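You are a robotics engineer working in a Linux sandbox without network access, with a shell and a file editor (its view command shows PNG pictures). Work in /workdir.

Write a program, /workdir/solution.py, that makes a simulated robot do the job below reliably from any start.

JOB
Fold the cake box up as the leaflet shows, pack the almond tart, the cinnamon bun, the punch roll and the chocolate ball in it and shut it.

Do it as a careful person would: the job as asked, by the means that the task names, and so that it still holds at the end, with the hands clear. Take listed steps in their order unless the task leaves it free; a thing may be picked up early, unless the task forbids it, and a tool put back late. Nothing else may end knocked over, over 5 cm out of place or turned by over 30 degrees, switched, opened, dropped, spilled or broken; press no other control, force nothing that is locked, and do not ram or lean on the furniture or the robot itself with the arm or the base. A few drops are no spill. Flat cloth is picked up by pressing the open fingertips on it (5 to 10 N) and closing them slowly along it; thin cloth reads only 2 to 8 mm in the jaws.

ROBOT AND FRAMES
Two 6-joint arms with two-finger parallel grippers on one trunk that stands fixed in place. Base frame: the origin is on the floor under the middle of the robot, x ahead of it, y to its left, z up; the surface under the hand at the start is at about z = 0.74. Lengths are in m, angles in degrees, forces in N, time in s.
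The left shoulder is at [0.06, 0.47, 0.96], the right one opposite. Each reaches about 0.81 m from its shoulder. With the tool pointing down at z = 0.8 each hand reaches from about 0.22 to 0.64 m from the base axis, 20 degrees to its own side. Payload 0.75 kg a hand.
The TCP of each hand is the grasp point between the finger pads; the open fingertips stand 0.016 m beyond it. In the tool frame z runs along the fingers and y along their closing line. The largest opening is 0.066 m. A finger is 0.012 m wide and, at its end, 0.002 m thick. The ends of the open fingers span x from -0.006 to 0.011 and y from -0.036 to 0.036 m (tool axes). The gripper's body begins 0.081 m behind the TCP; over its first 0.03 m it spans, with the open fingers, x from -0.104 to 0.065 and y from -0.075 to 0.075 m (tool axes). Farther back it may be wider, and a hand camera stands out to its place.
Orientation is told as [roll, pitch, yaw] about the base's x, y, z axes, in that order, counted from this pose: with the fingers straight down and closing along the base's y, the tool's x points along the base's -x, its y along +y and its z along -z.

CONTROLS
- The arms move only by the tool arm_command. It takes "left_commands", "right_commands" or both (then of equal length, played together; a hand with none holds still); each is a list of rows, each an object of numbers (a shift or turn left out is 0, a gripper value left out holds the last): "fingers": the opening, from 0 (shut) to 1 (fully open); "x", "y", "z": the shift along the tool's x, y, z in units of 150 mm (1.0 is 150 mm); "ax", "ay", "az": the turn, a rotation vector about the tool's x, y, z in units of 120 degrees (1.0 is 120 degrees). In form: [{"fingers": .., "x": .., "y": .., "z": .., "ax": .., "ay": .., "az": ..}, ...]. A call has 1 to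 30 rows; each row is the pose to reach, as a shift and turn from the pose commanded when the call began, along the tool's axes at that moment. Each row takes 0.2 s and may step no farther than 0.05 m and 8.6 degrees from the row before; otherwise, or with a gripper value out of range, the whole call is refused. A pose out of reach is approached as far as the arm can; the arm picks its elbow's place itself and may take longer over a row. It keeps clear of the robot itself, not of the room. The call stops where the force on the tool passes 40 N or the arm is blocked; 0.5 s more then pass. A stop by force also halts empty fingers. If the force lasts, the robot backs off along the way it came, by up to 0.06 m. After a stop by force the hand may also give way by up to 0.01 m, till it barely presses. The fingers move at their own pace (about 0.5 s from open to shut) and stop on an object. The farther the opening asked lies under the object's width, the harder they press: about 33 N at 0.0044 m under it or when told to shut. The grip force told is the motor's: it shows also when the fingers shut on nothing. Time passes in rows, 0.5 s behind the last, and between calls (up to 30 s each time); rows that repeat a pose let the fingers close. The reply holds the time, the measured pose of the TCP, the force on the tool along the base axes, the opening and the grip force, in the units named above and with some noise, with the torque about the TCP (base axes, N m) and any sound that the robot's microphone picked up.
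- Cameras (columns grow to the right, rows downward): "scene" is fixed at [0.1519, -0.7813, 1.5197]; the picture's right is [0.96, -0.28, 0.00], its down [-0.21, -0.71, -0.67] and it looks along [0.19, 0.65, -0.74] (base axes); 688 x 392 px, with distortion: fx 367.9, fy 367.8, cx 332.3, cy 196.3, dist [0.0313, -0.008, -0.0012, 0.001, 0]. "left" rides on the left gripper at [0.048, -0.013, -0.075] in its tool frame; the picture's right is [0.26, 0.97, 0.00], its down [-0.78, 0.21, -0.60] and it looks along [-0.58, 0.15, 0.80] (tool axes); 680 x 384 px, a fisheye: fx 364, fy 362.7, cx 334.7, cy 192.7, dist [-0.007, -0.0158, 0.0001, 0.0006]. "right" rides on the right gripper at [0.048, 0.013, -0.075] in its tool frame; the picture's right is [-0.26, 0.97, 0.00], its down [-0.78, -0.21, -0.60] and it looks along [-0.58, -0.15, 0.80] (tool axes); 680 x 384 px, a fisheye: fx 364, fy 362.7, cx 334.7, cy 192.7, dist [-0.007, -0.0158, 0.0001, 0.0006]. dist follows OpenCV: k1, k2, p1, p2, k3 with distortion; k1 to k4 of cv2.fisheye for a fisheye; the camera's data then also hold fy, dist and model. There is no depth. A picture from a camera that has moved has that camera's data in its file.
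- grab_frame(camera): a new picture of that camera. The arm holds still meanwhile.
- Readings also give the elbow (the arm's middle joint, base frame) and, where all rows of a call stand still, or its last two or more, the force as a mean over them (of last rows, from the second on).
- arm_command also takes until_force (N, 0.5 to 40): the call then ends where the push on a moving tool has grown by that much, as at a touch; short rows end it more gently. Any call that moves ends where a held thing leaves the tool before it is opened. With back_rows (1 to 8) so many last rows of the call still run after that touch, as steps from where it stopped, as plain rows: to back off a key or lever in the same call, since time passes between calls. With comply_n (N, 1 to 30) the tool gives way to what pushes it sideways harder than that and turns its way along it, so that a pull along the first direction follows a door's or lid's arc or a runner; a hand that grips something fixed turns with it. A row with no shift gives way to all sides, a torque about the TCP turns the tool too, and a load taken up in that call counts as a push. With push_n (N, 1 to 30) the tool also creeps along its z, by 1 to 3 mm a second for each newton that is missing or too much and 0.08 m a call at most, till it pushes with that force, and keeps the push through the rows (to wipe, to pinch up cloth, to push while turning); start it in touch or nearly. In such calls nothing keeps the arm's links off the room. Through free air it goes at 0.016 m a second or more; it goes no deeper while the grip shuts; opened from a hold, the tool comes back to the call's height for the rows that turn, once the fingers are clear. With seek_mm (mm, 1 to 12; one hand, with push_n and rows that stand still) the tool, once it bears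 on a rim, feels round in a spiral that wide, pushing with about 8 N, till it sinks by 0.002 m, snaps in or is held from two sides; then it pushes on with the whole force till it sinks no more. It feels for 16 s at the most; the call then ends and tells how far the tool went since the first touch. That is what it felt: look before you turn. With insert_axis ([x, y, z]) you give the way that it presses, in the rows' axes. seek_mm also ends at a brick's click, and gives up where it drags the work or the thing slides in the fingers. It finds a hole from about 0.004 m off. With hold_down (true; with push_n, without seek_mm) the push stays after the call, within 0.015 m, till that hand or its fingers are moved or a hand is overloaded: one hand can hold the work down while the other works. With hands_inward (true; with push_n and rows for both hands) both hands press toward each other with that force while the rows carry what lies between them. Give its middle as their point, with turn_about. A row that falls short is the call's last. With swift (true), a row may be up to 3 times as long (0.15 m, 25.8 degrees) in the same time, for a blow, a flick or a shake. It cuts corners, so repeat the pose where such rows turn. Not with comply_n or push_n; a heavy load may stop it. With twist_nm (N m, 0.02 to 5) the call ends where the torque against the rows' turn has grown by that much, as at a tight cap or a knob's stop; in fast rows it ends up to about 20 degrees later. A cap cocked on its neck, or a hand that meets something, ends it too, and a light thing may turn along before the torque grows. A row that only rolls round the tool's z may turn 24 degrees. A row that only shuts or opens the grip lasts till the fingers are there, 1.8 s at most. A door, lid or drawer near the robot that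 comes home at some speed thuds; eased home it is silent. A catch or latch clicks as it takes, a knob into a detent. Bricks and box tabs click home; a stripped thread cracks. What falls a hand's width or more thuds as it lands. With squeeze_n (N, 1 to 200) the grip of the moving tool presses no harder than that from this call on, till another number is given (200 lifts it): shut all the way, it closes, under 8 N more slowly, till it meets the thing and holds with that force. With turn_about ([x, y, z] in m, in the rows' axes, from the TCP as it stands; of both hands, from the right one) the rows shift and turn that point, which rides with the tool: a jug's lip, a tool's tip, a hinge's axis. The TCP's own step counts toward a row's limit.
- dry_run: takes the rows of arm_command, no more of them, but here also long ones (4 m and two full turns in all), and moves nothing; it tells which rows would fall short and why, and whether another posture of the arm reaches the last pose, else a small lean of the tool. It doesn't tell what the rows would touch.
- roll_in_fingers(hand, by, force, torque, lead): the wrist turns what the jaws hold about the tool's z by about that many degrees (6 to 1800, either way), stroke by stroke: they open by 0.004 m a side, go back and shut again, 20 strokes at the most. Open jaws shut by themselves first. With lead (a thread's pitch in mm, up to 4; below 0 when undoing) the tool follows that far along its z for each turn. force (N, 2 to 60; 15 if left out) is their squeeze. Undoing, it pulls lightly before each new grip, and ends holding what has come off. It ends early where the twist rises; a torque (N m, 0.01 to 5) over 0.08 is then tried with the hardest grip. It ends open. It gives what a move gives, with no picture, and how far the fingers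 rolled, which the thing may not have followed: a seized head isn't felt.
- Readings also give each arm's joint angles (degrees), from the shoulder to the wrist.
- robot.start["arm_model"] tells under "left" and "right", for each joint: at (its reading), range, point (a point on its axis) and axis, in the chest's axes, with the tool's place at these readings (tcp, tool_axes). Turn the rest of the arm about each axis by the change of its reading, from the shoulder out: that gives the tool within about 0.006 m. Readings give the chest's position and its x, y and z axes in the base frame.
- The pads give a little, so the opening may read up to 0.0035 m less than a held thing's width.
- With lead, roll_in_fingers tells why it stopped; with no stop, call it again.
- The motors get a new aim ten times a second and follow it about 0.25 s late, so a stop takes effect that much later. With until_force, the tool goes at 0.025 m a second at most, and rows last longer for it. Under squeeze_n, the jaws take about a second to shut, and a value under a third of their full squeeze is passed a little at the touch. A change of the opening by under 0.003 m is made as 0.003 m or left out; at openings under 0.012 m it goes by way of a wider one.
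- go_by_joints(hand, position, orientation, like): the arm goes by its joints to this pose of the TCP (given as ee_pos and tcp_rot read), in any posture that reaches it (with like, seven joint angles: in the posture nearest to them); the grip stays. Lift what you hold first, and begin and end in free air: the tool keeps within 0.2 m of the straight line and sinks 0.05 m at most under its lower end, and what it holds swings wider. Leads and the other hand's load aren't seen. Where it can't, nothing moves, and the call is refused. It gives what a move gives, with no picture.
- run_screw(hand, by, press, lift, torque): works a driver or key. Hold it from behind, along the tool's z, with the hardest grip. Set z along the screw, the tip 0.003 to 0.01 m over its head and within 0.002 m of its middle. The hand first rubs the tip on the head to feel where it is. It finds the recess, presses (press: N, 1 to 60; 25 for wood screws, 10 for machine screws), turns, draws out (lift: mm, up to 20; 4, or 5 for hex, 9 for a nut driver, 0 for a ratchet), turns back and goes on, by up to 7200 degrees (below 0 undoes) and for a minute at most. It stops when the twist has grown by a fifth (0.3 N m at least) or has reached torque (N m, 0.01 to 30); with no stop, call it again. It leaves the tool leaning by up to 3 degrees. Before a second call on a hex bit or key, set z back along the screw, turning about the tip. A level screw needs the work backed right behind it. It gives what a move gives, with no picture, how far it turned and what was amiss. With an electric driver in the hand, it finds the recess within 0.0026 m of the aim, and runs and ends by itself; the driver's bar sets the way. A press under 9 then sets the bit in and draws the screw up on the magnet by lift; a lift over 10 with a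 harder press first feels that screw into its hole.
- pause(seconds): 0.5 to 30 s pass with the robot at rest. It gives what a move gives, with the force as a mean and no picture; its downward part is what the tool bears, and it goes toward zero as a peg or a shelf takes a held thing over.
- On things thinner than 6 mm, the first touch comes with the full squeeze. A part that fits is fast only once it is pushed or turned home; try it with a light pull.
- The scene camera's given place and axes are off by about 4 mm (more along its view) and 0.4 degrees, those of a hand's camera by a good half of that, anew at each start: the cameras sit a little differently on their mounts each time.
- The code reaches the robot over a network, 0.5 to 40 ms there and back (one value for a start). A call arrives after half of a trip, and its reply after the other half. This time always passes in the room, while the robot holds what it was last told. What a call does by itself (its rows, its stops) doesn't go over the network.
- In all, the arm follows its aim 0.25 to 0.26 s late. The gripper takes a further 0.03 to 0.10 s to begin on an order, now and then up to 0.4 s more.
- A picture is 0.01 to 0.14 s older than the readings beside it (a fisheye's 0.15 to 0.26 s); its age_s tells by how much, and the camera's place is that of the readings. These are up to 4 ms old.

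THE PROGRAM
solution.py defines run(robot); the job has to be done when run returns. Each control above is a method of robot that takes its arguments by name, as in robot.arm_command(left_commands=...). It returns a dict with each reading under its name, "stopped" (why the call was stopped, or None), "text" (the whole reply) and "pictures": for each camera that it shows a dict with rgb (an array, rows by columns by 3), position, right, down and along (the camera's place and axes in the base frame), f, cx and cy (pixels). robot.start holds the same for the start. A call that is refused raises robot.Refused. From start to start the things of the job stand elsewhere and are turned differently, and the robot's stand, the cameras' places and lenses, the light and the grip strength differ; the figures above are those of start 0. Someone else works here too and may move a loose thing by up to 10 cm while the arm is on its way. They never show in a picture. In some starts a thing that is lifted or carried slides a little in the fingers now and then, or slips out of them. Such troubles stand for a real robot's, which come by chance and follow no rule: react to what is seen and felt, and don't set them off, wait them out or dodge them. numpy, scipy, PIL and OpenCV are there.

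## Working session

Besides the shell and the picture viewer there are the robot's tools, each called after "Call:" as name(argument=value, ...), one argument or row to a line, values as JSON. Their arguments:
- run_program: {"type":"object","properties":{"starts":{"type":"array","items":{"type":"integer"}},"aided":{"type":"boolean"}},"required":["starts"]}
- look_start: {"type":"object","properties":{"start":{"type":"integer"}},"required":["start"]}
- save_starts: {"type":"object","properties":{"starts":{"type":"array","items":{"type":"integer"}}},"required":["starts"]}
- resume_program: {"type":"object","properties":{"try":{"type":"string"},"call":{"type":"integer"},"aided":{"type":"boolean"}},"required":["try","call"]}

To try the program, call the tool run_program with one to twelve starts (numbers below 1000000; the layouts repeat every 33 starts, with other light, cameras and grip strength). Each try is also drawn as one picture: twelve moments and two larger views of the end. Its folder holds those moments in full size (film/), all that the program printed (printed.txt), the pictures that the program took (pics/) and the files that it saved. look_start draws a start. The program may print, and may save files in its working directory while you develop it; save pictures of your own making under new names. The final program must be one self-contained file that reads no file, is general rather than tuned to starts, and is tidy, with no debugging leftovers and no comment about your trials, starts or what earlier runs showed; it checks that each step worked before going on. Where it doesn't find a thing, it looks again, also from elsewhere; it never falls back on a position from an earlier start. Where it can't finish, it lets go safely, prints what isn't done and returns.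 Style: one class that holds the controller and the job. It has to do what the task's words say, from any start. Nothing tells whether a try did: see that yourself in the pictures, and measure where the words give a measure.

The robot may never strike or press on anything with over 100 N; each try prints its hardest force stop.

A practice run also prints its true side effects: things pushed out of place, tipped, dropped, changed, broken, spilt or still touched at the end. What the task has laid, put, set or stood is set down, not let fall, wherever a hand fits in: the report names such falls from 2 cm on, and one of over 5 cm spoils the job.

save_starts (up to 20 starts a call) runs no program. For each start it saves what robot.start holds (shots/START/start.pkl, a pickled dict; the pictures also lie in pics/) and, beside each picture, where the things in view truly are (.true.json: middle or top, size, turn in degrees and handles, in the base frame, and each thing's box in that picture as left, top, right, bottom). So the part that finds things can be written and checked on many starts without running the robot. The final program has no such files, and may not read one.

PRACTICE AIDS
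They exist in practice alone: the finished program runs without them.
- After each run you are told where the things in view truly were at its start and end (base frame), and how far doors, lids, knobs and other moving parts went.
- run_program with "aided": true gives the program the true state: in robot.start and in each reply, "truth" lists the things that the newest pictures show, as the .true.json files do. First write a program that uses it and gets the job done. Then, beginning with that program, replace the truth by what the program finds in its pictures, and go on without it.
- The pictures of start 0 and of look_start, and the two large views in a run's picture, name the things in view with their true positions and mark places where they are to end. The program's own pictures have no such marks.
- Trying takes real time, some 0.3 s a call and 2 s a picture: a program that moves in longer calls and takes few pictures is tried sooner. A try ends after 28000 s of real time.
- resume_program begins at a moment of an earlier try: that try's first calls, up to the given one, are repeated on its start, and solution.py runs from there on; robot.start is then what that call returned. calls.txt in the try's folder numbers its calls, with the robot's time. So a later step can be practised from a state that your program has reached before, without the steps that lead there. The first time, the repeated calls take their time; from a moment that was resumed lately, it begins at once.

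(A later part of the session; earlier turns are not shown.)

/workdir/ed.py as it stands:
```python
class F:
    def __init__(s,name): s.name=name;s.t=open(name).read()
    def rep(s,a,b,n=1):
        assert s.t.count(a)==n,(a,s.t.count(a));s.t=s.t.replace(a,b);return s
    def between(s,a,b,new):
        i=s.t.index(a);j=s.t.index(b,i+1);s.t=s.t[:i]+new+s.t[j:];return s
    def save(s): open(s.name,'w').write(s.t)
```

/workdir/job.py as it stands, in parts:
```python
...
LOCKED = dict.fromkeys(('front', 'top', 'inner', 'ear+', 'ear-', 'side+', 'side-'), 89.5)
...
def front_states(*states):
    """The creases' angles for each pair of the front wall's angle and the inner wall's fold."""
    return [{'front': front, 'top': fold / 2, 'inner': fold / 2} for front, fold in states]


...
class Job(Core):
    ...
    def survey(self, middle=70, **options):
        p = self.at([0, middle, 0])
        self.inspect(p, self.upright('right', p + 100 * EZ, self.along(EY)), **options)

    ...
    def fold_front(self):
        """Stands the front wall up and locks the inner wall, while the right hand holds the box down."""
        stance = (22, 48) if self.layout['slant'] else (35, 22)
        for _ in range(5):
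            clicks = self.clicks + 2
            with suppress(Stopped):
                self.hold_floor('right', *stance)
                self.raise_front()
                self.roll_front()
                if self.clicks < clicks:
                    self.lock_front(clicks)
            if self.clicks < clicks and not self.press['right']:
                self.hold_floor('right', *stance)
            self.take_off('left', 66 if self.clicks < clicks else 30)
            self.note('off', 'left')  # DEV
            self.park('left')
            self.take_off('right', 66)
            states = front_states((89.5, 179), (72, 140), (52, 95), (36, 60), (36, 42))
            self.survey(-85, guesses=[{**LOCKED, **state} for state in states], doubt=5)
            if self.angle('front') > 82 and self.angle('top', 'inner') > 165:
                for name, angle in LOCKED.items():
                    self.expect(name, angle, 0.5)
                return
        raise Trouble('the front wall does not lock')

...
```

```bash
cd /workdir && sed -n 800,1128p job.py
```

```text
                self.move(hand, [(*self.leaned(hand, p, R), 66)], speed=10)
                self.move(hand, [(*self.leaned(hand, np.r_[(p - 50 * R[:, 2])[:2], max(p[2], TABLE + 200)], R), None)])

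    def see_lid(self, states):
        """Finds from the front how the lid stands; returns whether it stays down, as only its flap tucked in makes it."""
        guesses = [dict(zip(('back', 'lid', 'flap'), state)) for state in states]
        shot = self.inspect(self.at([0, -70, 0]), turn(EZ, self.x[BOX + 2] + 90) @ DOWN, guesses=guesses, doubt=6, hand='left', height=250)
        shown = max(self.spot_pastry(shot, name, self.at([*PASTRIES[name][3], 0]), 15)[1] for name in PASTRIES)
        self.log('shown', shown)  # DEV
        return self.angle('back') > 82 and self.angle('back', 'lid') > 165 and shown < 0.5

    def shut_lid(self):
        """Brings the lid down and tucks its flap in; returns whether it has then been pressed home."""
        if self.angle('back', 'lid') < 70:
            self.lower_lid()
        else:
            self.front_box()
        self.back_box()
        for most in (108, 112, 116, 112):
            self.leave_lid('left')
            if self.see_lid(LID_DOWN):
                return self.press_lid()
            with suppress(Stopped):
                self.take_lid(min(self.angle('back', 'lid') - 87, 72))
                self.tuck_flap(most)
        return False

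    # ---- the pastries

    def scan(self, x, yaw):
        """Sweeps the table with the hand cameras for the missing pastries and for free room."""
        scores = {name: 0.55 for name in PASTRIES if name not in self.places}
        for y in (330, 190, 50, -80, -220):
            hand, other = HANDS[::1 if y > 0 else -1]
            if y < 0 and min(scores.values(), default=1) > 0.7:
                break
            self.park(other)
            if self.overlook(hand, np.array([x, y, TABLE]), turn(EZ, yaw * SIDE[hand]) @ DOWN, 260):
                shot = self.photo(hand)
                self.map_table(shot)
                for name in scores:
                    place, score = self.spot_pastry(shot, name, np.array([460, y]), 265)
                    if score > scores[name]:
                        scores[name], self.places[name] = score, place
        self.log('scan', {n[:5]: (round(v, 2), self.places.get(n)) for n, v in scores.items()})  # DEV

    def look_at(self, name):
        """Looks closely at where a pastry was last seen; returns the hand that has found it there, if any."""
        for _ in range(3):
            target = np.r_[self.places[name][:2], TABLE]
            hand, other = HANDS[::1 if stretch('left', target) < max(690, stretch('right', target)) else -1]
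            self.park(other)
            for _ in self.vantages(hand, target, turn(EZ, (90 if target[0] < 300 else 30) * SIDE[hand]) @ DOWN):
                shot = self.photo(hand)
                place, score = self.spot_pastry(shot, name, target, 30)
                self.seen_pastry(shot, name, place, score)  # DEV
                if score > 0.55 and abs(place[:2] - target[:2]).max() < 22:
                    self.places[name] = place
                    return hand
                place, score = self.spot_pastry(shot, name, target, 140)
                if score > 0.65:
                    self.places[name] = place
                    break
            else:
                return None
        return None

    def find(self, name):
        """Finds a pastry, searching the table if it is not where it was; returns the hand that is best placed for it."""
        for sweep in (None, (400, 90), (480, 40), (320, 110)):
            if sweep:
                self.places.pop(name, None)
                self.scan(*sweep)
            hand = name in self.places and self.look_at(name)
            if hand:
                return hand
        raise Trouble(f'the {name} is not found')

    def room(self, point, but):
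        """How far a point lies from the box's walls, once they stand, and from all pastries but one."""
        gaps = [np.linalg.norm(point[:2] - place[:2]) - PASTRIES[name][0] / 2 for name, place in self.places.items() if name != but]
        if self.angle('front') > 45:
            gaps.append(abs(abs(self.in_box(point)).max() - 83) - 8)
        return min(gaps, default=200)

    def in_box(self, point):
        return (point[:2] - self.x[BOX:BOX + 2]) @ turn(EZ, self.x[BOX + 2])[:2, :2]

    def in_the_way(self, point, margin=0.0):
        """How far a point lies inside the room that the work needs."""
        normal, distance = self.layout['waiting']
        card = np.linalg.norm(self.in_box(point) - EDGE_PLACE[:, :2], axis=1).min() if self.angle('front') < 45 else np.inf
        return np.maximum(np.array([distance - point[:2] @ normal, 265 - point[0], 50 - card]) + margin, 0).sum()

    def grasps(self, hand, name, shift=0.0):
        """The ways to grip a pastry across its width and shift it, as (cost, TCP, axes, opening), the best first."""
        length, width, height = PASTRIES[name][:3]
        centre, is_round, found = np.r_[self.places[name][:2], TABLE + height / 2], length < width + 5, []
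        outward = np.cross(unit(np.r_[(centre - SHOULDER[hand])[:2], 0]), EZ)
        axes = [EY] if centre[0] < 270 else [turn(EZ, swing) @ outward for swing in (0, 30, -30)]
        for spin in range(0, 360, 20) if is_round else (55, 70, 90, 110, 125, 235, 250, 270, 290, 305):
            across = turn(EZ, self.places[name][2] + spin) @ EX
            for lean, axis in product(range(0, 46, 3), axes):
                R = turn(axis, lean) @ np.c_[np.cross(across, -EZ), across, -EZ]
                slant = abs(R[2, 1])
                gap = min(66, width + np.clip(30 - 55 * slant, 10, 22))
                depth = (height / 2 - 4 + 3 * slant - gap / 2 * slant) / -R[2, 2]
                p = centre - R @ (TIP - depth * EZ)
                if stretch(hand, p + shift, R) < 585 and self.reaches(hand, p, R):
                    room = min(self.room(at + s * (gap / 2 + 9) * across, name) for s in (1, -1) for at in (centre, centre + shift))
                    cost = 80 * slant + 0.5 * lean + 4 * max(20 - room, 0) + (0 if is_round else abs(spin % 180 - 90)) \
                        + 0.05 * abs(self.joints_for(hand, p, R)[5]) + 100 * (R[2, 0] > 0.6)
                    found.append((cost, p, R, gap))
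                    break
        return sorted(found, key=lambda grasp: grasp[0])

    def take(self, hand, name, p, R, gap):
        """Makes sure that a pastry is still there, and closes the fingers gently on it."""
        self.hover(hand, p + 90 * R[:, 2] / R[2, 2], R)
        self.move(hand, [(p + 45 * R[:, 2] / R[2, 2], R, gap)])
        shot, place = self.photo(hand), self.places[name][:2].copy()
        seen, score = self.spot_pastry(shot, name, place, 30)
        self.seen_pastry(shot, name, seen, score)  # DEV
        # The hand's shadow may hide it; then it counts as there once it has been found in the same place again.
        if (score < 0.35 or np.linalg.norm(seen[:2] - place) > 12) and np.linalg.norm(place - self.doubted) > 5:
            self.doubted = place
            return False
        self.doubted = np.zeros(2)
        self.move(hand, [(p - 6 * R[:, 2], R, gap), (p, R, gap)], wait=1)
        self.trim(hand, 2, 1)
        for wait in (9, 2, 2, 2, 2, 2):
            before = self.opening(hand)
            self.move(hand, [(p, R, 0)], wait=wait, squeeze_n=PASTRIES[name][4])
            self.note('gripped', hand)  # DEV
            if before - self.opening(hand) < 1:
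                if before < PASTRIES[name][1] + 2:
                    break
                # Fingertips that drag on the table stop the jaws early.
                p = p + 2 * EZ
        return self.holds(hand, name)

    def transfer(self, hand, name, grasp, way, spot):
        """Carries a pastry along (TCP, axes) poses and sets it down at the last, which puts it at `spot`."""
        try:
            if self.take(hand, name, *grasp):
                for poses, speed, place in ((way[:1], 25, self.places[name]), (way[1:-1], 25, spot), (way[-1:], 5, spot)):
                    self.move(hand, [(*pose, 0) for pose in poses], speed=speed, wait=1, again=0)
                    self.note('carrying', hand)  # DEV
                    if not self.holds(hand, name):
                        break
                    self.places[name][:2] = place[:2]
        except Stopped:
            here, R = self.tool(hand)
            self.places[name][:2] = here[:2]
            if self.holds(hand, name) and here[2] > way[-1][0][2] + 8:
                with suppress(Stopped):
                    self.move(hand, [(np.r_[here[:2], way[-1][0][2]], R, 0)], speed=8, wait=1)
        p, R = self.tool(hand, self.goal[hand])
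        gap = min(66, max(self.opening(hand), PASTRIES[name][1]) + 8)
        self.move(hand, [(p, R, gap)], steady=True, wait=2)
        self.move(hand, [(p - 30 * R[:, 2], R, gap), (*self.leaned(hand, p - 30 * R[:, 2] + 60 * EZ, R), gap)], squeeze_n=200)

    def holds(self, hand, name):
        return self.opening(hand) > 0.55 * PASTRIES[name][1]

    def set_aside(self, hand, name, attempt):
        """The left hand moves a pastry to free room among the waiting ones; the right brings it to the left.

        Returns whether there is a better place for it than where it lies.
        """
        centre = self.places[name][:2].copy()

        def cost(spot):
            return (10 if hand == 'left' else 0.5) * self.in_the_way(spot, 15) + 0.5 * np.linalg.norm(spot - centre) \
                + max(stretch('left', spot), 530) + 2 * max(stretch(hand, spot), 575) \
                - 3 * min(self.room(spot, name), 58) - 4 * min(self.on_table(spot), 40)
        spots = [spot for spot in MAP_CORNER + MAP_STEP * np.argwhere(np.ones(MAP_SHAPE))
                 if self.on_table(spot) > 24 and self.room(spot, name) > PASTRIES[name][0] / 2 + 10 and stretch(hand, spot) < 700]
        spots.sort(key=cost)
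        for spot in spots[:24:3] + spots[24:120:12]:
            shift = np.r_[spot - centre, 1]
            if np.linalg.norm(shift) < 16:
                return False
            grasps = self.grasps(hand, name, shift)
            for _, p, R, gap in grasps[attempt:] + grasps[:attempt]:
                if self.reaches(hand, p + shift, R):
                    self.log('aside', name, hand, centre, spot, R[2], gap)  # DEV
                    way = [(p + 40 * EZ, R)] + [(p + shift + rise * EZ, R) for rise in (40, 8, 0)]
                    self.transfer(hand, name, (p, R, gap), way, spot)
                    return True
        raise Trouble(f'there is no room for the {name} within reach')

    def stow(self, name):
        """Sets a pastry into its corner of the box, with the fingers closing along the diagonal."""
        corner = np.array([*PASTRIES[name][3], 0])
        centre, spot, plans = np.r_[self.places[name][:2], TABLE], self.at(corner), []
        for cost, p, R, gap in self.grasps('left', name, spot - centre):
            for across in (self.along(corner), self.along(-corner)):
                spin = wrap(np.degrees(np.arctan2(across[1], across[0]) - np.arctan2(R[1, 1], R[0, 1])))
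                end, axes = spot + turn(EZ, spin) @ (p - centre) + 3 * EZ, turn(EZ, spin) @ R
                first, last = self.joints_for('left', p, R), self.joints_for('left', end + 62 * EZ, axes)
                if last is not None and stretch('left', end, axes) < 592 and abs(last[5]) < 165 and abs(last[5] - first[5]) < 170:
                    plans.append((cost + 0.1 * abs(spin), p, R, gap, end, axes))
        if not plans:
            raise Trouble('the box is out of reach')
        _, p, R, gap, end, axes = min(plans, key=lambda plan: plan[0])
        # The pastry stays low until it nears the box's wall.
        middle = self.at([0, 0, 0])
        near = p + max(0, 1 - 170 / np.linalg.norm((p - middle)[:2])) * np.r_[(middle - p)[:2], 0]
        way = [(p + 40 * EZ, R), (near + 40 * EZ, R), (near + 66 * EZ, R), (near + 66 * EZ, R), (end + 63 * EZ, axes),
               (end + 8 * EZ, axes), (end, axes)]
        self.transfer('left', name, (p, R, gap), way, spot)

    def clear_away(self, name):
        """Brings a pastry to where it waits for the box."""
        for attempt in range(6):
            hand = self.find(name)
            waits = not self.in_the_way(self.places[name], -15 * (attempt > 0)) and stretch('left', self.places[name][:2]) < 690
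            if waits or not self.set_aside(hand, name, attempt // 2):
                return
        raise Trouble(f'the {name} stays in the way')

    def pack(self, name):
        for attempt in range(7):
            if abs(self.in_box(self.places[name])).max() > 80:
                self.park('right')
                self.inspect(self.at([0, -20, 0]), turn(EZ, -30) @ DOWN, hand='left')
            hand = self.find(name)
            place = self.in_box(self.places[name])
            if np.linalg.norm(place - PASTRIES[name][3]) < 20:
                return
            far = stretch('left', self.places[name][:2]) > 615 and attempt < 3
            awkward = abs(place).max() > 80 and (far or hand == 'right' or self.in_the_way(self.places[name], -30))
            if not (awkward and self.set_aside(hand, name, attempt // 2)):
                self.stow(name)
        raise Trouble(f'the {name} does not get into the box')

    # ---- the job

    def prepare(self):
        self.find_blank()
        for hand, other in (HANDS[::-1], HANDS):
            self.park(other)
            self.calibrate(hand)
        self.scan(400, 90)
        # A table that stands at an angle leaves a gap in front of the left arm.
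        self.layout = SQUARE if self.on_table((290, 200)) > -25 else OBLIQUE
        self.log('layout', self.on_table((290, 200)))  # DEV
        # The long pastries go first and get the nearest places, since they leave the hand least freedom.
        for name in sorted(PASTRIES, key=lambda name: PASTRIES[name][1] - PASTRIES[name][0]):
            self.clear_away(name)
        self.park('left')
        x, y, yaw = self.layout['sides']
        self.drag(np.array([x - 0.6 * max(wrap(self.x[BOX + 2] - yaw), 0), np.clip(self.x[BOX + 1], y - 50, y)]))

    def shut_box(self):
        self.park('left')
        self.survey()
        for _ in range(3):
            home = False
            with suppress(Trouble):
                home = self.shut_lid()
            for hand in HANDS:
                self.leave_lid(hand)
                self.park(hand)
            self.call('pause', seconds=10)
            if self.see_lid(LID_DOWN + LID_UP) and home:
                return
            if self.angle('back', 'lid') < 70:
                self.carry('packing')
        raise Trouble('the lid does not stay shut')

    def steps(self):
        """The job in the leaflet's order: what is done, at which station, and how."""
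        return [('make room', None, self.prepare),
                ('right side up', None, partial(self.fold_wall, 'side+')),
                ('left side up', 'sides', partial(self.fold_wall, 'side-')),
                ('right front ear in', 'ears', partial(self.fold_ear, 'ear+')),
                ('left front ear in', 'ears', partial(self.fold_ear, 'ear-')),
                ('front edge off the table', 'ears', partial(self.lift_flap, 'inner')),
                ('front wall up and locked', 'front', self.fold_front),
                ('back ears in', 'heels', self.fold_heels),
                ('lid flap up', 'lid', partial(self.lift_flap, 'flap')),
                ('right lid wing up', 'lid', partial(self.fold_wall, 'wing+')),
                ('left lid wing up', 'far wing', partial(self.fold_wall, 'wing-')),
                ('back wall up', 'back', self.raise_lid),
                *((f'pack the {name}', None if k else 'packing', partial(self.pack, name)) for k, name in enumerate(PASTRIES)),
                ('shut the lid', None, self.shut_box)]

    def perform(self, station, action, retries=2):
        """Does a step at its station; if it fails, lets go, finds the box again and starts that step afresh."""
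        try:
            if station:
                self.carry(station)
            action()
        except Trouble as trouble:  # DEV
            self.log('RETRY', trouble)  # DEV
            if not retries:  # DEV
                raise  # DEV
            self.withdraw()  # DEV
            with suppress(Trouble):  # DEV
                self.survey(shift=10, yaw=4)  # DEV
            self.perform(station, action, retries - 1)  # DEV
        except Trouble:
            if not retries:
                raise
            self.withdraw()
            with suppress(Trouble):
                self.survey(shift=10, yaw=4)
            self.perform(station, action, retries - 1)

    def withdraw(self):
        """Lets go of whatever the hands touch and takes them away."""
        for hand in HANDS:
            with suppress(Trouble):
                if self.tool(hand)[0][2] < TABLE + 150:
                    self.take_off(hand, 66)
            with suppress(Trouble):
                self.park(hand)

    def run(self):
        steps = self.steps()
        try:
            while steps:
                self.perform(*steps[0][1:])
                steps.pop(0)
        except Trouble as trouble:
            print(f'Stopped because {trouble}. Not done:', ', '.join(step[0] for step in steps))
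        self.withdraw()
```

```bash
cd /workdir && cat dev.py devsol.py merge.py wings.py series.py lg.sh stats.sh; sed -n 338,440p core.py
```

```text
from job import *
import pickle,os,glob,time
np.set_printoptions(precision=1,suppress=True,linewidth=220)
TN={'front':'front wall','top':'wall top','inner':'inner wall','back':'back wall','lid':'lid','flap':'lid flap','side+':'right side','side-':'left side','ear+':'right front ear','ear-':'left front ear','heel+':'right back ear','heel-':'left back ear','wing+':'right lid wing','wing-':'left lid wing'}
import builtins
def print(*a,**k):
    with open('log.txt','a') as f: builtins.print(*a,**k,file=f)
say=builtins.print
class Dev(Job):
    def log(s,*a): print(f'[{s.calls}]',*a)
    def T(s): return {t['name']:t for t in getattr(s,'reply',s.reading).get('truth',[])}
    def true_angles(s):
        T=s.T();return {k:T['cake box '+v]['now'] for k,v in TN.items() if 'cake box '+v in T}
    def true_x(s):
        T=s.T();x=s.x.copy()
        for k,v in s.true_angles().items(): x[CREASE[k]]=v
        F=panel_frames(np.r_[np.zeros(BOX+3),x[BOX+3:]]);a=[];b=[]
        PV={'side+':(83.5,0),'side-':(-83.5,0),'front':(0,-87.1),'back':(0,87.1),'lid':(0,139.3),'top':(0,-139.2),'flap':(0,307)}
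        for k,v in PV.items():
            t=T.get('cake box '+TN[k])
            if k in('lid','flap') and 'cake box back wall' not in T and abs(x[CREASE['flap']])>5: continue
            if t: R,o=F[k];a.append((R@[*v,0]+o)[:2]);b.append(1000*np.array(t['pivot'][:2]))
        if 'cake box' in T: a.append([0,0]);b.append(1000*np.array(T['cake box']['centre'][:2]))
        if len(a)<2: return x
        a=np.array(a)@[1,1j];b=np.array(b)@[1,1j]
        r=((b-b.mean())*np.conj(a-a.mean())).sum();r/=abs(r);o=b.mean()-r*a.mean()
        x[BOX:BOX+3]=[o.real,o.imag,x[BOX+2]+wrap(np.degrees(np.angle(r))-x[BOX+2])];return x
    def watch(s,tag=''):
        s.photo('scene');s.note('watch '+tag)
    def true_places(s):
        if not hasattr(s,'places'): s.places={}
        for n,t in s.T().items():
            if n in PASTRIES: s.places[n]=np.array([t['centre'][0]*1000,t['centre'][1]*1000,t['yaw']])
    def track(s): s.x=s.true_x()
    def note(s,tag,hand='right',name=None):
        x=s.true_x();p,Rt=s.tool(hand);op=s.opening(hand);r=s.reading;a=s.true_angles();F=np.array(r[hand+'_contact_force'])
        tips=[p+Rt@(TIP+[0,k*op/2,0]) for k in (1,-1)];extra=[l for l in r['text'].split('\n') if not l.startswith(('left','right','chest','time','stop'))]
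        if name in FLAPS:
            cr=FLAPS[name][0];parent,_,ax,_=PANELS[cr[0]];R,t=panel_frames(x)[parent];c=t+R@[*np.mean([PANELS[k][1] for k in cr],0),0];u=unit(np.cross(EZ,R@[*ax,0.]))
            tips=sorted([(round(float((v-c)@u),1),round(float(v[2]-TABLE),1)) for v in tips])
            print(f'[{s.calls}] {name} {tag}: in {tips[0]} out {tips[1]} op {op:.1f} g {s.grip(hand)} F {F@u:.0f},{F[2]:.0f} |',*[a.get(n) for n in (['front']+cr if name=='inner' else cr)],*extra)
        else:
            R,t=panel_frames(x)['floor'];b=s.T().get('cake box',{})
            print(f'[{s.calls}] {tag}: tips',*[(v-t)@R+EZ for v in tips],f'op {op:.1f} g {s.grip(hand)} F',np.round(F@R),'| box',x[BOX:BOX+3],b.get('tilt',''),' '.join(f'{k} {v:.0f}' for k,v in a.items() if (k in name if name else abs(v)>2 and k not in getattr(s,'quiet',()))),*extra)
    def seen(s,shot,share,creases=()):
        x=s.true_x();a=s.true_angles()
        print(f'[{s.calls}] see {shot["name"]} {share:.2f} box',s.x[BOX:BOX+3],'err',(s.x-x)[BOX:BOX+3],{k:(round(s.angle(k)),round(a.get(k,-99))) for k in CREASE if k in creases or abs(s.angle(k)-a.get(k,s.angle(k)))>3},s.scores if len(getattr(s,'scores',[]))>1 else '')
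        s.draw(shot)
    def seen_pastry(s,shot,name,place,score):
        t=s.T().get(name);print(f'[{s.calls}] pastry {name} {shot["name"]} {score:.2f}',place,'err',place-np.r_[1000*np.array(t['centre'][:2]),t['yaw']] if t else '', t.get('tilt','') if t else '')
    def play(s,first=0,last=99):
        t0=time.time();done=[]
        try:
            for name,*step in s.steps()[first:last]:
                print('==',name);s.perform(*step);s.save(name.replace(' ','_'));done.append(f'{s.calls}')
        except Trouble as e: print('TROUBLE',e);say('TROUBLE in',name,e,'call',s.calls)
        print('checkpoints',*done,'real',int(time.time()-t0))
        s.withdraw()
    def draw(s,shot,tag=''):
        im=(255*(shot['rgb'][...,::-1]/255.)**0.8).astype(np.uint8);im=cv2.resize(im,None,fx=2,fy=2,interpolation=cv2.INTER_CUBIC)
        here,n,off,found=s.debug
        for u,v,o,f in zip(here,n,off,found):
            cv2.circle(im,tuple(np.int32(u*2+.5)),3,(0,200,0) if f and abs(o)<1.5 else (0,0,255) if f else (255,0,0),-1)
        cv2.putText(im,str(s.calls),(5,40),0,1.4,(0,255,0),3)
        cv2.imwrite(f'fit_{s.calls:04d}{tag}.jpg',im)
    HULL=np.array([[x,y,z] for x,ys,zs in((-104,(-28,28),(-81,-150)),(65,(-30,30),(-70,-125)),(-22,(-75,75),(-72,-100)),(22,(-75,75),(-72,-100)),(4,(-36,36),(16,)),(35,(-35,35),(-225,)),(-35,(-35,35),(-225,))) for y in ys for z in zs],float)
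    def near(s,hand,qs):
        k=int(os.getcwd().split('_start')[-1].split('_')[0])%33 if '_start' in os.getcwd() else -1
        L=pickle.load(open('/workdir/leaflets.pkl','rb'))
        worst=(999,);bend=(999,)
        for q in qs:
            p,R,_=chain(hand,q);bend=min(bend,(abs(q[4]),round(q[3])))
            if k in L:
                C=L[k];a,b=C[1]-C[0],C[3]-C[0];pts=p+s.HULL@R.T-C[0]
                u=np.clip(pts@a/(a@a),0,1);v=np.clip(pts@b/(b@b),0,1);n=unit(np.cross(a,b));n*=np.sign(n[2])
                d=np.linalg.norm(pts-u[:,None]*a-v[:,None]*b,axis=1)*np.where((pts@n<0)&(u>0)&(u<1)&(v<1),-1,1)
                worst=min(worst,(round(d.min()),*s.HULL[d.argmin()].tolist()))
        if worst[0]<30: s.log('NEAR leaflet',hand,worst)
        return bend
    def jump(s,hand,q):
        s.near(hand,np.linspace(s.joints(hand),q,8));return super().jump(hand,q)
    def send(s,plans,again=4,**o):
        for hand,plan in plans.items():
            b=s.near(hand,[a for a,_ in plan])
            if b[0]<11: s.log('SINGULAR',hand,round(b[0]),b[1])
        return super().send(plans,again,**o)
    def photo(s,name):
        shot=super().photo(name);pickle.dump((shot,s.x.copy(),s.P.copy(),s.true_x(),s.T()),open(f'shot_{s.calls:04d}.pkl','wb'));return shot
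    def save(s,tag=''):
        d={k:v for k,v in s.__dict__.items() if k not in('robot',)};pickle.dump(d,open(f'state_{s.calls}.pkl','wb'));print('checkpoint',tag,s.calls,'t',s.reading['time'])
    def load(s,run,call):
        d=pickle.load(open(f'/workdir/runs/{run}/state_{call}.pkl','rb'));s.__dict__.update(d);s.layout=OBLIQUE if (d.get('layout') or SQUARE)['slant'] else SQUARE
        if len(s.x)==58:
            s.x=np.insert(s.x,52,0.);s.x[SHOT:]=0;P=np.zeros((59,59));P[:52,:52]=s.P[:52,:52];P[52,52]=1e-4;P[53:,53:]=np.eye(6);s.P=P
    def resume(s,last=99):
        """Finds the checkpoint whose readings match the resumed moment and plays on from there."""
        st=s.robot.start;best=None
        key=lambda r:np.r_[r['time']/20,r['left_ee_pos'],r['right_ee_pos'],np.array(r['left_tcp_rot'])/100]
        start=os.getcwd().split('_start')[-1].split('_')[0]
        for f in glob.glob(f'/workdir/runs/*_start{start}/log.txt'):
            if int(f.split('/')[-2][:3])<93: continue
            for l in open(f):
                if l.startswith('checkpoint '):
                    _,tag,call,_,t=l.split()
                    if abs(float(t)-st['time'])<25:
                        run=f.split('/')[-2];r=pickle.load(open(f'/workdir/runs/{run}/state_{call}.pkl','rb'))['reading'];d=np.abs(key(r)-key(st))[1:].sum()
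                        if best is None or d<best[0]: best=(d,run,int(call),tag)
        say('resuming',best);s.load(best[1],best[2]);s.reading=st
        first=[f[0].replace(' ','_') for f in s.steps()].index(best[3])+1
        s.play(first,first+last)
import sys;sys.path.insert(0,'/workdir')
from dev import *
def run(robot):
    Dev(robot).play()
import re,sys
def clean(t): return ''.join(l for l in t.splitlines(True) if not l.rstrip().endswith('# DEV'))
core,job=clean(open('/workdir/core.py').read()),clean(open('/workdir/job.py').read())
chead,cbody=core.split('class Core:\n')
jhead,jbody=job.split('class Job(Core):\n')
jhead=jhead.replace('from core import *\n\n','')
doc='''"""Folds a cake box up from its flat blank, packs four pastries in it and shuts it."""\n'''
cls='class Job:\n    """Keeps an estimate of the arms, the cameras and the box, fitted to pictures, and does the job with it."""\n\n'
out=doc+chead+jhead+cls+cbody.rstrip('\n')+'\n\n'+jbody.rstrip('\n')+'\n\n\ndef run(robot):\n    Job(robot).run()\n'
open(sys.argv[1] if len(sys.argv)>1 else '/workdir/final.py','w').write(out)
import sys,glob,re
for d in sorted(glob.glob(f'runs/{sys.argv[1]}_*')):
    cur=None;out=[]
    for l in open(d+'/log.txt'):
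        m=re.match(r'\[\d+\] (wing.|side.|inner|flap) down',l)
        if m: cur=m.group(1)
        m=re.match(r'\[(\d+)\] (bent|loose|slack|lagged|flat)',l)
        if m and cur and cur.startswith(sys.argv[2]):
            a=re.search(re.escape(cur)+r' (-?\d+)',l.split('|')[-1]);a=a.group(1) if a else '?'
            out.append((f'| {cur[-1]}[{m.group(1)}] ' if m.group(2)=='bent' else '')+a)
    print(d[-7:],*out)
import sys,re,glob
n=re.escape(sys.argv[2])
for d in sorted(glob.glob(f'runs/{sys.argv[1]}')):
    out=[];last=None;on=False
    for l in open(d+'/log.txt'):
        m=re.match(r'\[(\d+)\] (\S+)',l);a=re.search(' '+n+r' (\d+)',l.split('|')[-1])
        if m and a:
            on|=int(a.group(1))>130
            if on and a.group(1)!=last: out.append(f'{m.group(1)}{m.group(2)[:4]}:{a.group(1)}')
            last=a.group(1)
    print(d[5:],*out)
#!/bin/bash
# lg.sh run from to [pattern] [width]
awk -v a=$2 -v b=$3 '{ if (match($0,/^\[[0-9]+\]/)) {n=substr($0,2,RLENGTH-2)+0; if (n>=a && n<=b) print} }' runs/$1/log.txt | grep -E "${4:-.}" | sed -E 's/ +/ /g; s/\[ /[/g; s/([0-9]\.[0-9])[0-9]{4,}/\1/g' | cut -c1-${5:-200}
#!/bin/bash
for d in runs/$1_*; do f=$d/log.txt; echo "== $d: rounds $(for n in 'side+' 'side-' inner flap 'wing+' 'wing-'; do grep -cF "] $n down" $f; done | tr '\n' ' ') bent $(grep -c '] bent' $f) carried $(grep -c '] carried' $f) rolls $(grep -c 'sleeve 178' $f) ridge $(grep -c '] ridge' $f) swept $(grep -c '] swept' $f) grips $(grep -c '] carrying' $f) aside $(grep -c '] aside' $f) lid $(grep -c '] forked' $f) lowsee $(grep -E 'see (right|left) 0\.[0-7]' $f | awk '{printf "%s%s ",$1,$4}')"
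grep -E "STOP|REFUS|TROUBLE|RETRY" $f | grep -v "left the tool" | cut -c1-${2:-170}; done
                self.merit = -np.inf
                return 0.0
            here = pixels(x)
            J = np.zeros((len(here), SIZE))
            for i in free or self.free(shot):
                J[:, i] = ((pixels(x + 0.01 * np.eye(SIZE)[i]) - here) * normal).sum(1) / 0.01
            sigma = np.sqrt(np.einsum('ij,jk,ik->i', J, spread, J))
            offset, found, expected = search(here, np.clip(2.5 * sigma + 2.5, 3, 45))
            step = np.zeros(SIZE)
            for scale in (1, 0.5, 0.25, 0.25):
                noise = np.hypot(0.7, scale * sigma)
                weight = found / (1 + ((offset - J @ step) / noise) ** 2) / (4 * noise ** 2)
                P = np.linalg.inv(information + J.T @ (J * weight[:, None]))
                step = P @ (J.T @ (weight * offset) - information @ (x - self.x))
            x = x + step
        self.x, self.P = x, (P + P.T) / 2
        self.debug = here, normal, offset, found  # DEV
        agrees = found & (abs(offset - J @ step) < 1.5)
        self.merit = expected @ np.where(agrees, 2, -2)
        return float(expected @ agrees / max(expected.sum(), 20))

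    def free(self, shot):
        own = range(SCENE, BOX) if shot['name'] == 'scene' else \
            [*range(ARM[shot['name']], ARM[shot['name']] + 15), *range(SHOT, SIZE)]
        return [*own, *(i for i in range(BOX, SHOT) if self.P[i, i] > 0.001)]

    @staticmethod
    def profiles(image, pixels, normal, reach=48, outside=0.0):
        steps = np.arange(-reach, reach + 0.1, 0.5)
        at = pixels[:, None] + normal[:, None] * steps[:, None]
        return steps, map_coordinates(image, [at[..., 1], at[..., 0]], order=1, cval=outside)

    @staticmethod
    def best_step(steps, score, width, least):
        """The strongest peak of each row of scores within the width, preferring near ones."""
        peak = (score[:, 1:-1] >= score[:, :-2]) & (score[:, 1:-1] > score[:, 2:]) & (score[:, :-2] > 0) & (score[:, 2:] > 0)
        near = np.clip(1 - 0.5 * (steps[1:-1] / width[:, None]) ** 2, 0, 1) * (abs(steps[1:-1]) <= width[:, None])
        rated = np.where(peak & (score[:, 1:-1] > least), np.minimum(score[:, 1:-1], 6 * least) * near + 0.01 * score[:, 1:-1] * (near > 0), 0)
        k, i = rated.argmax(1) + 1, np.arange(len(score))
        a, b, c = score[i, k - 1], score[i, k], score[i, k + 1]
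        return steps[k] + np.clip(0.25 * (a - c) / np.minimum(a - 2 * b + c, -1e-9), -0.5, 0.5), rated.max(1) > 0

    def fit_fingers(self, shot):
        hand = shot['name']
        points, along, core = [], [], []
        for s, lines in zip((SIDE[hand], -SIDE[hand]), FINGER_LINES):
            pad = np.array([0, s * shot['opening'] / 2, 0])
            for a, b in lines * [1, s, 1]:
                for t in np.linspace(0, 1, 10 if abs(a[2] - b[2]) else 5):
                    points.append(pad + a + t * (b - a))
                    along.append(unit(b - a))
                    core.append(pad + [4, 0.5 * s, 0])
        points, along, core = np.array(points), np.array(along), np.array(core)
        grey = cv2.GaussianBlur(shot['rgb'].astype(np.float32).mean(2), (0, 0), 0.7)

        def find_edges(x):
            def pixels(state, at=points):
                return project(shot, *self.mount(hand, state), at)
            normal = unit(pixels(x, points + 0.1 * along) - pixels(x)) @ [[0, -1], [1, 0]]
            normal *= -np.sign(((pixels(x, core) - pixels(x)) * normal).sum(1))[:, None]

            def search(here, width):
                steps, values = self.profiles(grey, here, normal)
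                rise = (values[:, 4:] - values[:, :-4]) * (values[:, :-4] < 0.6 * values[:, 4:])
                return *self.best_step(steps[2:-2], rise, width, 20), np.ones(len(here))
            return pixels, normal, search
        return self.fit(shot, find_edges)

    def box_edges(self, shot):
        rgb = cv2.GaussianBlur(shot['rgb'].astype(np.float32), (0, 0), 0.8)
        brown, blue = (0.73 * rgb[..., 0] - rgb[..., 2]) / 120, rgb[..., 2] / 120
        light, bright = np.log(rgb.mean(2) + 8), rgb.max(2)
        dark = cv2.erode((bright < 0.27 * np.percentile(bright, 90)).astype(np.float32), np.ones((3, 3)))
        dark = cv2.dilate(dark, np.ones((7, 7)))
        height, width_ = bright.shape

        def find_edges(x, panels=NAMES):
            frames = panel_frames(x)
            eye, axes = self.camera(shot, x)
            R = np.array([frames[n][0] for n in NAMES])[EDGE_PANEL]
            shift = np.array([frames[n][1] for n in NAMES])[EDGE_PANEL]
            points = np.einsum('nij,nj->ni', R, EDGE_PLACE) + shift
            along, inward = np.einsum('nij,nj->ni', R, EDGE_ALONG), np.einsum('nij,nj->ni', R, EDGE_INWARD)
            ray, distance = unit(points - eye), np.linalg.norm(points - eye, axis=1)
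            across = unit(np.cross(ray, along))
            facing = (across * inward).sum(1)
            across *= np.sign(facing)[:, None]
            # The silhouette is the edge of whichever face of the card lies farther out.
            place = EDGE_PLACE - 0.8 * np.sign((across * R[:, :, 2]).sum(1))[:, None] * EZ
            gap = across * (distance * 1.6 / shot['f'])[:, None]
            depth_in, own = first_hit(frames, eye, points + gap)
            depth_out, behind = first_hit(frames, eye, points - gap)
            far_out = first_hit(frames, eye, points - 2.2 * gap)[1]
            uv = project(shot, eye, axes, points)
            seen = (own == EDGE_PANEL) & (abs(facing) > 0.1) & (uv > 3).all(1) & (uv < [width_ - 4, height - 4]).all(1)
            outline = (behind < 0) & (far_out < 0)
            # In front of flat card an upright panel shows as darker.
            level = np.array([abs(frames[n][0][2, 2]) for n in NAMES])
            overlap = (behind >= 0) & (far_out == behind) & (depth_out > distance + 8) & (level[behind] > level[EDGE_PANEL] + 0.4)
            use = seen & (outline | overlap) & np.isin(EDGE_PANEL, [NAMES.index(n) for n in panels])
            panel, place, outline = EDGE_PANEL[use], place[use], outline[use]
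            normal = unit(project(shot, eye, axes, points[use] + 0.1 * along[use]) - uv[use]) @ [[0, -1], [1, 0]]
            normal *= np.sign(((project(shot, eye, axes, (points + gap)[use]) - uv[use]) * normal).sum(1))[:, None]
```

```bash
cd /workdir && python3 - <<'E'
from ed import F
F('job.py').rep("""            states = front_states((89.5, 179), (72, 140), (52, 95), (36, 60), (36, 42))
            self.survey(-85, guesses=[{**LOCKED, **state} for state in states], doubt=5)
""","""            states = front_states((72, 140), (52, 95), (36, 60), (36, 42)) if self.clicks < clicks else []
            self.survey(-85, guesses=[{**LOCKED, **state} for state in [{}, *states]], doubt=5)
""").save()
E
python3 wings.py 099 wing; grep -h checkpoints runs/099_start1{29,30,31}/log.txt
```

```text
tart116 | +[1453] 134 149 149 172 | -[1572] 135 144 141 172
tart117 | +[721] 135 155 156 172 | -[842] 135 155 152 172
tart118 | +[745] 134 154 152 172 | -[859] 135 152 150 172
tart120 | +[777] 134 153 150 172 | -[895] 136 152 151 172
tart123 | +[1068] 134 153 154 172 | -[1189] 136 149 152 172
tart124 | +[1387] 135 151 154 172 | -[1507] 135 145 148 172
tart125 | +[1106] 134 149 152 172 | -[1226] 135 144 146 172
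tart126 | +[779] 134 152 151 172 | -[900] 136 150 153 172
tart127 | +[778] 134 148 154 172 | -[903] 135 144 151 172
tart129 | +[883] 134 150 125 160 | +[900] 135 153 127 90 | -[1026] 135 150 99 83 | -[1045] 134 148 90 84 | -[1065] 134 147 148 172
tart130 | +[838] 135 153 152 172 | -[962] 135 144 89 84 | -[980] 135 143 89 87 | -[997] 135 143 95 88 | -[1017] 135 145 125 90
tart131 | +[791] 134 149 90 82 | +[811] 134 150 148 172 | -[933] 136 148 90 86 | -[953] 135 142 90 85 | -[972] 136 145 91 89 | -[990] 136 146 95 90
checkpoints 178 293 434 459 474 545 682 716 799 914 1076 1109 1133 1155 1178 1200 real 1912
checkpoints 153 245 388 403 429 498 624 657 752 849 1028 1060 1108 1133 1156 1179 1233 real 1661
checkpoints 129 243 382 395 421 490 567 603 679 822 1002 1035 1072 1094 1156 1179 real 1975
```

```bash
cd /workdir && grep -h -E "^\[[0-9]+\] (bent|loose|lagged|flat|again)" runs/099_start129/log.txt | sed -E 's/ +/ /g' | cut -c1-260 | tail -42
```

```text
[279] bent: tips [52.6 -4.5 29.4] [51.9 -4.5 28.8] op 0.9 g 22.6 F [1. 7. 7.] | box [ 380.5 -129.6 137.6] 0 side+ 135
[280] loose: tips [48.3 -4.4 23.5] [44.9 -4.4 20.7] op 4.4 g 6.1 F [-1. -1. 12.] | box [ 380.5 -129.6 137.6] 0 side+ 146 ear+ -8 heel+ -8
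[281] lagged: tips [56.2 -2.5 18. ] [25. -2.2 14.5] op 31.4 g 2.0 F [2. 1. 3.] | box [ 381.5 -130.5 137.6] 0 side+ 148 ear+ -15 heel+ -16
[285] flat 25: tips [55.1 -2.7 14.3] [20. -2.7 11.3] op 35.2 g 1.5 F [ 1. 3. 20.] | box [ 382.8 -129.9 137.5] 0 side+ 154 ear+ -30 heel+ -30
[287] again: tips [65.9 -2.2 24.5] [64.8 -2.2 23.5] op 1.5 g 7.2 F [-2. -8. -5.] | box [ 387.2 -138.8 136.4] 1 side+ 130 ear+ -12 heel+ -12
[400] bent: tips [-59.3 -1.5 28.8] [-60. -1.5 29.5] op 0.9 g 22.7 F [-2. 7. 6.] | box [ 374. -106.8 134.6] 0 side+ 84 side- 134 ear+ -12 heel+ -12
[401] loose: tips [-53.1 -1.9 20.7] [-56.2 -1.9 23.3] op 4.0 g 6.6 F [-0. 2. 10.] | box [ 374.1 -107.3 134.5] 0 side+ 84 side- 145 ear+ -12 ear- -7 heel+ -12 heel- -7
[402] lagged: tips [-61. 3.1 7.2] [-90.9 5.6 10.6] op 30.2 g 0.2 F [-1. -7. -2.] | box [344.9 -89.3 140.1] 0 side+ 84 side- 88 ear+ -12 heel+ -12
[406] flat -3: tips [-58.9 2.5 3.3] [-93. 5.7 6.1] op 34.4 g 0.0 F [-0. 2. -0.] | box [341. -86.3 140.7] 0 side+ 84 side- 85 ear+ -12 heel+ -12
[408] again: tips [-81.1 6.7 23.7] [-82.1 6.8 24.6] op 1.3 g 13.5 F [ 2. -5. -5.] | box [364.5 -92.8 135.9] 5 side+ 84 side- 126 ear+ -12 heel+ -9
[420] bent: tips [-59.8 -2.7 27.8] [-60.4 -2.7 28.4] op 0.9 g 22.9 F [-2. 9. 6.] | box [ 383.6 -107. 134.3] 0 side+ 84 side- 135 ear+ -12 heel+ -9
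[421] loose: tips [-53.6 -2.8 19.9] [-56.8 -2.8 22.6] op 4.2 g 5.0 F [ 1. -4. 10.] | box [ 383.6 -107. 134.3] 0 side+ 84 side- 145 ear+ -12 ear- -6 heel+ -9 heel- -6
[422] lagged: tips [-33.8 -0.3 14. ] [-64. -0.8 17.5] op 30.4 g 1.6 F [-3. -6. 4.] | box [ 383.2 -106.2 134.1] 0 side+ 84 side- 147 ear+ -12 ear- -12 heel+ -9 heel- -13
[426] flat 25: tips [-28. -0.8 11.5] [-63.1 -1. 13.9] op 35.2 g 1.0 F [-1. 2. 21.] | box [ 383.2 -106. 134.2] 0 side+ 84 side- 155 ear+ -12 ear- -31 heel+ -9 heel- -32
[428] again: tips [-73.3 -0.4 24.5] [-74.4 -0.4 25.5] op 1.5 g 7.9 F [ 3. -9. -5.] | box [373. -99. 135.3] 3 side+ 84 side- 128 ear+ -12 ear- -13 heel+ -9 heel- -13
[453] bent: tips [ 71.3 -53. 40.1] [ 70.3 -53.4 40.2] op 1.1 g 23.2 F [ 0. -7. -1.] | box [ 336.3 -173. 131. ] 1 side+ 84 side- 83 ear+ 158 ear- -13 heel+ 5 heel- -13
[468] bent: tips [-78.1 -53.4 39.3] [-79.2 -53.1 39.1] op 1.1 g 22.9 F [ 0. -8. -2.] | box [ 335.8 -175. 134.1] 0 side+ 82 side- 82 ear+ 82 ear- 158 heel- -13
[883] bent: tips [ 57.8 238. 22.4] [ 57.2 238. 21.8] op 0.9 g 22.9 F [2. 6. 3.] | box [491.4 -32.1 138.7] 0 flap 58 side+ 91 side- 91 heel+ 92 heel- 93 wing+ 134
[884] loose: tips [ 53.4 238. 16. ] [ 48.8 238.1 12.2] op 5.9 g 6.1 F [-3. -4. 5.] | box [491.4 -32.1 138.7] 0 flap 58 side+ 91 side- 91 heel+ 92 heel- 93 wing+ 150
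[885] lagged: tips [ 70.9 239.3 12.2] [ 40.4 241. 8.8] op 30.8 g 0.8 F [ 1. -6. -2.] | box [494.4 -31.8 141.6] 0 flap 58 side+ 91 side- 91 heel+ 92 heel- 93 wing+ 125
[886] flat 12: tips [ 69.1 239. 5.7] [ 34.8 240.9 5.5] op 34.4 g 1.8 F [ 2. -0. 9.] | box [494.4 -31.8 141.6] 0 flap 58 side+ 91 side- 91 heel+ 92 heel- 93 wing+ 160
[888] again: tips [ 70.7 238.6 20.6] [ 69.4 238.6 19.5] op 1.7 g 4.7 F [-3. -5. -5.] | box [498.1 -39.2 139.2] 3 flap 58 side+ 91 side- 91 heel+ 92 heel- 93 wing+ 128
[900] bent: tips [ 56.6 233.1 22.9] [ 55.9 233.1 22.3] op 0.9 g 22.9 F [3. 5. 5.] | box [486.7 -36.7 138.5] 0 flap 58 side+ 91 side- 91 heel+ 92 heel- 93 wing+ 135
[901] loose: tips [ 51.7 233.4 15.4] [ 46.9 233.4 11.4] op 6.3 g 6.2 F [-1. -4. 1.] | box [486.9 -36.7 138.5] 0 flap 58 side+ 91 side- 91 heel+ 92 heel- 93 wing+ 153
[902] lagged: tips [ 70.6 236.1 12.6] [ 41. 238. 9.4] op 29.8 g 0.5 F [-0. -5. 1.] | box [490.8 -37.3 141.8] 0 flap 58 side+ 91 side- 91 heel+ 92 heel- 93 wing+ 127
[906] flat -2: tips [ 78.4 237.2 3. ] [ 44.1 239.8 3. ] op 34.4 g 0.9 F [1. 0. 7.] | box [497.3 -41.4 142.2] 0 flap 58 side+ 91 side- 91 heel+ 92 heel- 93 wing+ 90
[908] again: tips [ 72.5 235.5 20.1] [ 71.8 235.5 19.5] op 0.9 g 22.8 F [-3. -5. -5.] | box [498.8 -46. 138.7] 3 flap 58 side+ 91 side- 91 heel+ 92 heel- 93 wing+ 128
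[1026] bent: tips [-64. 237.3 20.7] [-64.6 237.3 21.3] op 0.9 g 23.3 F [-2. 5. 4.] | box [453. 8.5 140.9] 0 flap 58 side+ 91 side- 91 heel+ 92 heel- 93 wing+ 87 wing- 135
[1027] loose: tips [-55.8 237.3 11.5] [-60.5 237.3 15.4] op 6.1 g 6.2 F [-0. -4. 4.] | box [453. 8.7 141. ] 0 flap 58 side+ 91 side- 91 heel+ 92 heel- 93 wing+ 87 wing- 150
[1028] lagged: tips [-52.4 239.6 10. ] [-82.1 237.3 13.1] op 30.0 g 0.1 F [ 2. -0. -2.] | box [452. 15. 137.] 0 flap 58 side+ 91 side- 91 heel+ 92 heel- 93 wing+ 87 wing- 99
[1031] flat 2: tips [-53.3 239.8 4.4] [-87.3 236.4 4.4] op 34.2 g 0.9 F [0. 5. 3.] | box [451.1 17.7 135.6] 0 flap 58 side+ 91 side- 91 heel+ 92 heel- 93 wing+ 87 wing- 83
[1033] again: tips [-77.5 240.6 20.2] [-78.1 240.5 20.7] op 0.9 g 23.4 F [ 1. -6. -5.] | box [448.1 17.1 139.9] 4 flap 58 side+ 91 side- 91 heel+ 92 heel- 93 wing+ 87 wing- 127
[1045] bent: tips [-64.3 236.1 20.5] [-64.9 236.1 21.1] op 0.9 g 22.8 F [-2. 5. 4.] | box [452.9 13.4 141. ] 0 flap 58 side+ 91 side- 91 heel+ 92 heel- 93 wing+ 87 wing- 134
[1046] loose: tips [-57.5 236.1 12.8] [-61.5 236.1 16.2] op 5.3 g 5.8 F [ 1. -2. 5.] | box [452.1 13.6 141.1] 0 flap 58 side+ 91 side- 91 heel+ 92 heel- 93 wing+ 87 wing- 148
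[1047] lagged: tips [-55.3 238.1 7.9] [-85.2 235.7 11. ] op 30.2 g 0.1 F [ 1. -1. -4.] | box [450. 19.8 136.7] 0 flap 58 side+ 91 side- 91 heel+ 92 heel- 93 wing+ 87 wing- 90
[1051] flat -1: tips [-51.4 237.5 4.1] [-85.5 234.7 4. ] op 34.2 g 0.0 F [0. 5. 1.] | box [450.4 21.9 136.3] 0 flap 58 side+ 91 side- 91 heel+ 92 heel- 93 wing+ 87 wing- 84
[1053] again: tips [-77.3 237.7 19.8] [-77.9 237.7 20.4] op 0.9 g 22.7 F [ 1. -6. -6.] | box [447.1 18.8 139.9] 4 flap 58 side+ 91 side- 91 heel+ 92 heel- 93 wing+ 87 wing- 128
[1065] bent: tips [-64.5 236.7 20.9] [-65.1 236.8 21.5] op 0.9 g 23.2 F [-2. 6. 4.] | box [452.4 17.2 140.8] 0 flap 58 side+ 91 side- 91 heel+ 92 heel- 93 wing+ 87 wing- 134
[1066] loose: tips [-57.2 236.8 12.9] [-61.1 236.8 16.1] op 5.1 g 5.8 F [ 1. -4. 3.] | box [452.1 17.3 140.8] 0 flap 58 side+ 91 side- 91 heel+ 92 heel- 93 wing+ 87 wing- 147
[1067] lagged: tips [-38.5 238. 9.1] [-68.5 237.7 12.4] op 30.2 g 1.1 F [-1. -1. -1.] | box [453. 19.4 140. ] 0 flap 58 side+ 91 side- 91 heel+ 92 heel- 93 wing+ 87 wing- 148
[1068] flat 12: tips [-31.7 237.9 5. ] [-66.3 237.4 5.2] op 34.6 g 0.3 F [-0. 5. 10.] | box [453. 19.8 140. ] 0 flap 58 side+ 91 side- 91 heel+ 92 heel- 93 wing+ 87 wing- 172
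[1070] again: tips [-77.8 236. 20.4] [-78.5 236. 21. ] op 0.9 g 23.3 F [ 2. -7. -5.] | box [446.4 21.2 139.6] 4 flap 58 side+ 91 side- 91 heel+ 92 heel- 93 wing+ 87 wing- 128
```

```bash
cd /workdir && python3 wings.py 099 side; ls runs | tail -40 | tr '\n' ' '; python3 wings.py 097 side; df -h /workdir | tail -1
```

```text
tart116 | +[202] 134 146 147 151 | -[300] 135 143 146 154 | -[323] 84 | -[349] 85
tart117 | +[215] 135 147 148 152 | -[313] 135 145 146 154 | -[336] 84 | -[362] 84
tart118 | +[216] 135 146 148 157 | -[336] 135 145 146 155 | -[370] 86 | -[396] 89
tart120 | +[197] 134 146 148 155 | -[318] 135 143 145 153 | -[340] 84 | -[366] 84
tart123 | +[451] 134 146 148 155 | -[574] 135 144 147 155 | -[608] 85 | -[623] 85
tart124 | +[255] 135 148 149 157 | -[371] 135 142 147 155 | -[394] 85 | -[420] 85
tart125 | +[162] 134 147 149 156 | -[285] 135 144 147 155 | -[308] 84 | -[334] 85
tart126 | +[266] 134 146 148 154 | -[388] 135 144 145 152 | -[421] 84 | -[436] 83
tart127 | +[247] 135 147 149 156 | -[346] 135 144 148 156 | -[380] 85 | -[406] 88
tart129 | +[279] 135 146 148 154 | -[400] 134 145 88 85 | -[420] 135 145 147 155 | -[453] 83 | -[468] 82
tart130 | +[232] 134 146 149 155 | -[356] 135 143 143 150 | -[374] 134 143 144 150 | -[397] 81 | -[423] 81
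tart131 | +[232] 134 147 147 150 | -[350] 135 144 141 146 | -[368] 135 144 145 153 | -[389] 84 | -[415] 84
092_start35 092_start36 092_start38 092_start42 092_start47 092_start53 092_start55 092_start56 092_start62 092_start63 093_start34 093_start37 093_start39 093_start40 093_start41 093_start43 093_start44 093_start45 093_start46 093_start48 093_start68 093_start96 094_start41 095_start48 096_start48 097_start48 098_start115 098_start99 099_start116 099_start117 099_start118 099_start120 099_start123 099_start124 099_start125 099_start126 099_start127 099_start129 099_start130 099_start131 start48
/dev/vda        252G  7.7G   74G  10% /
```

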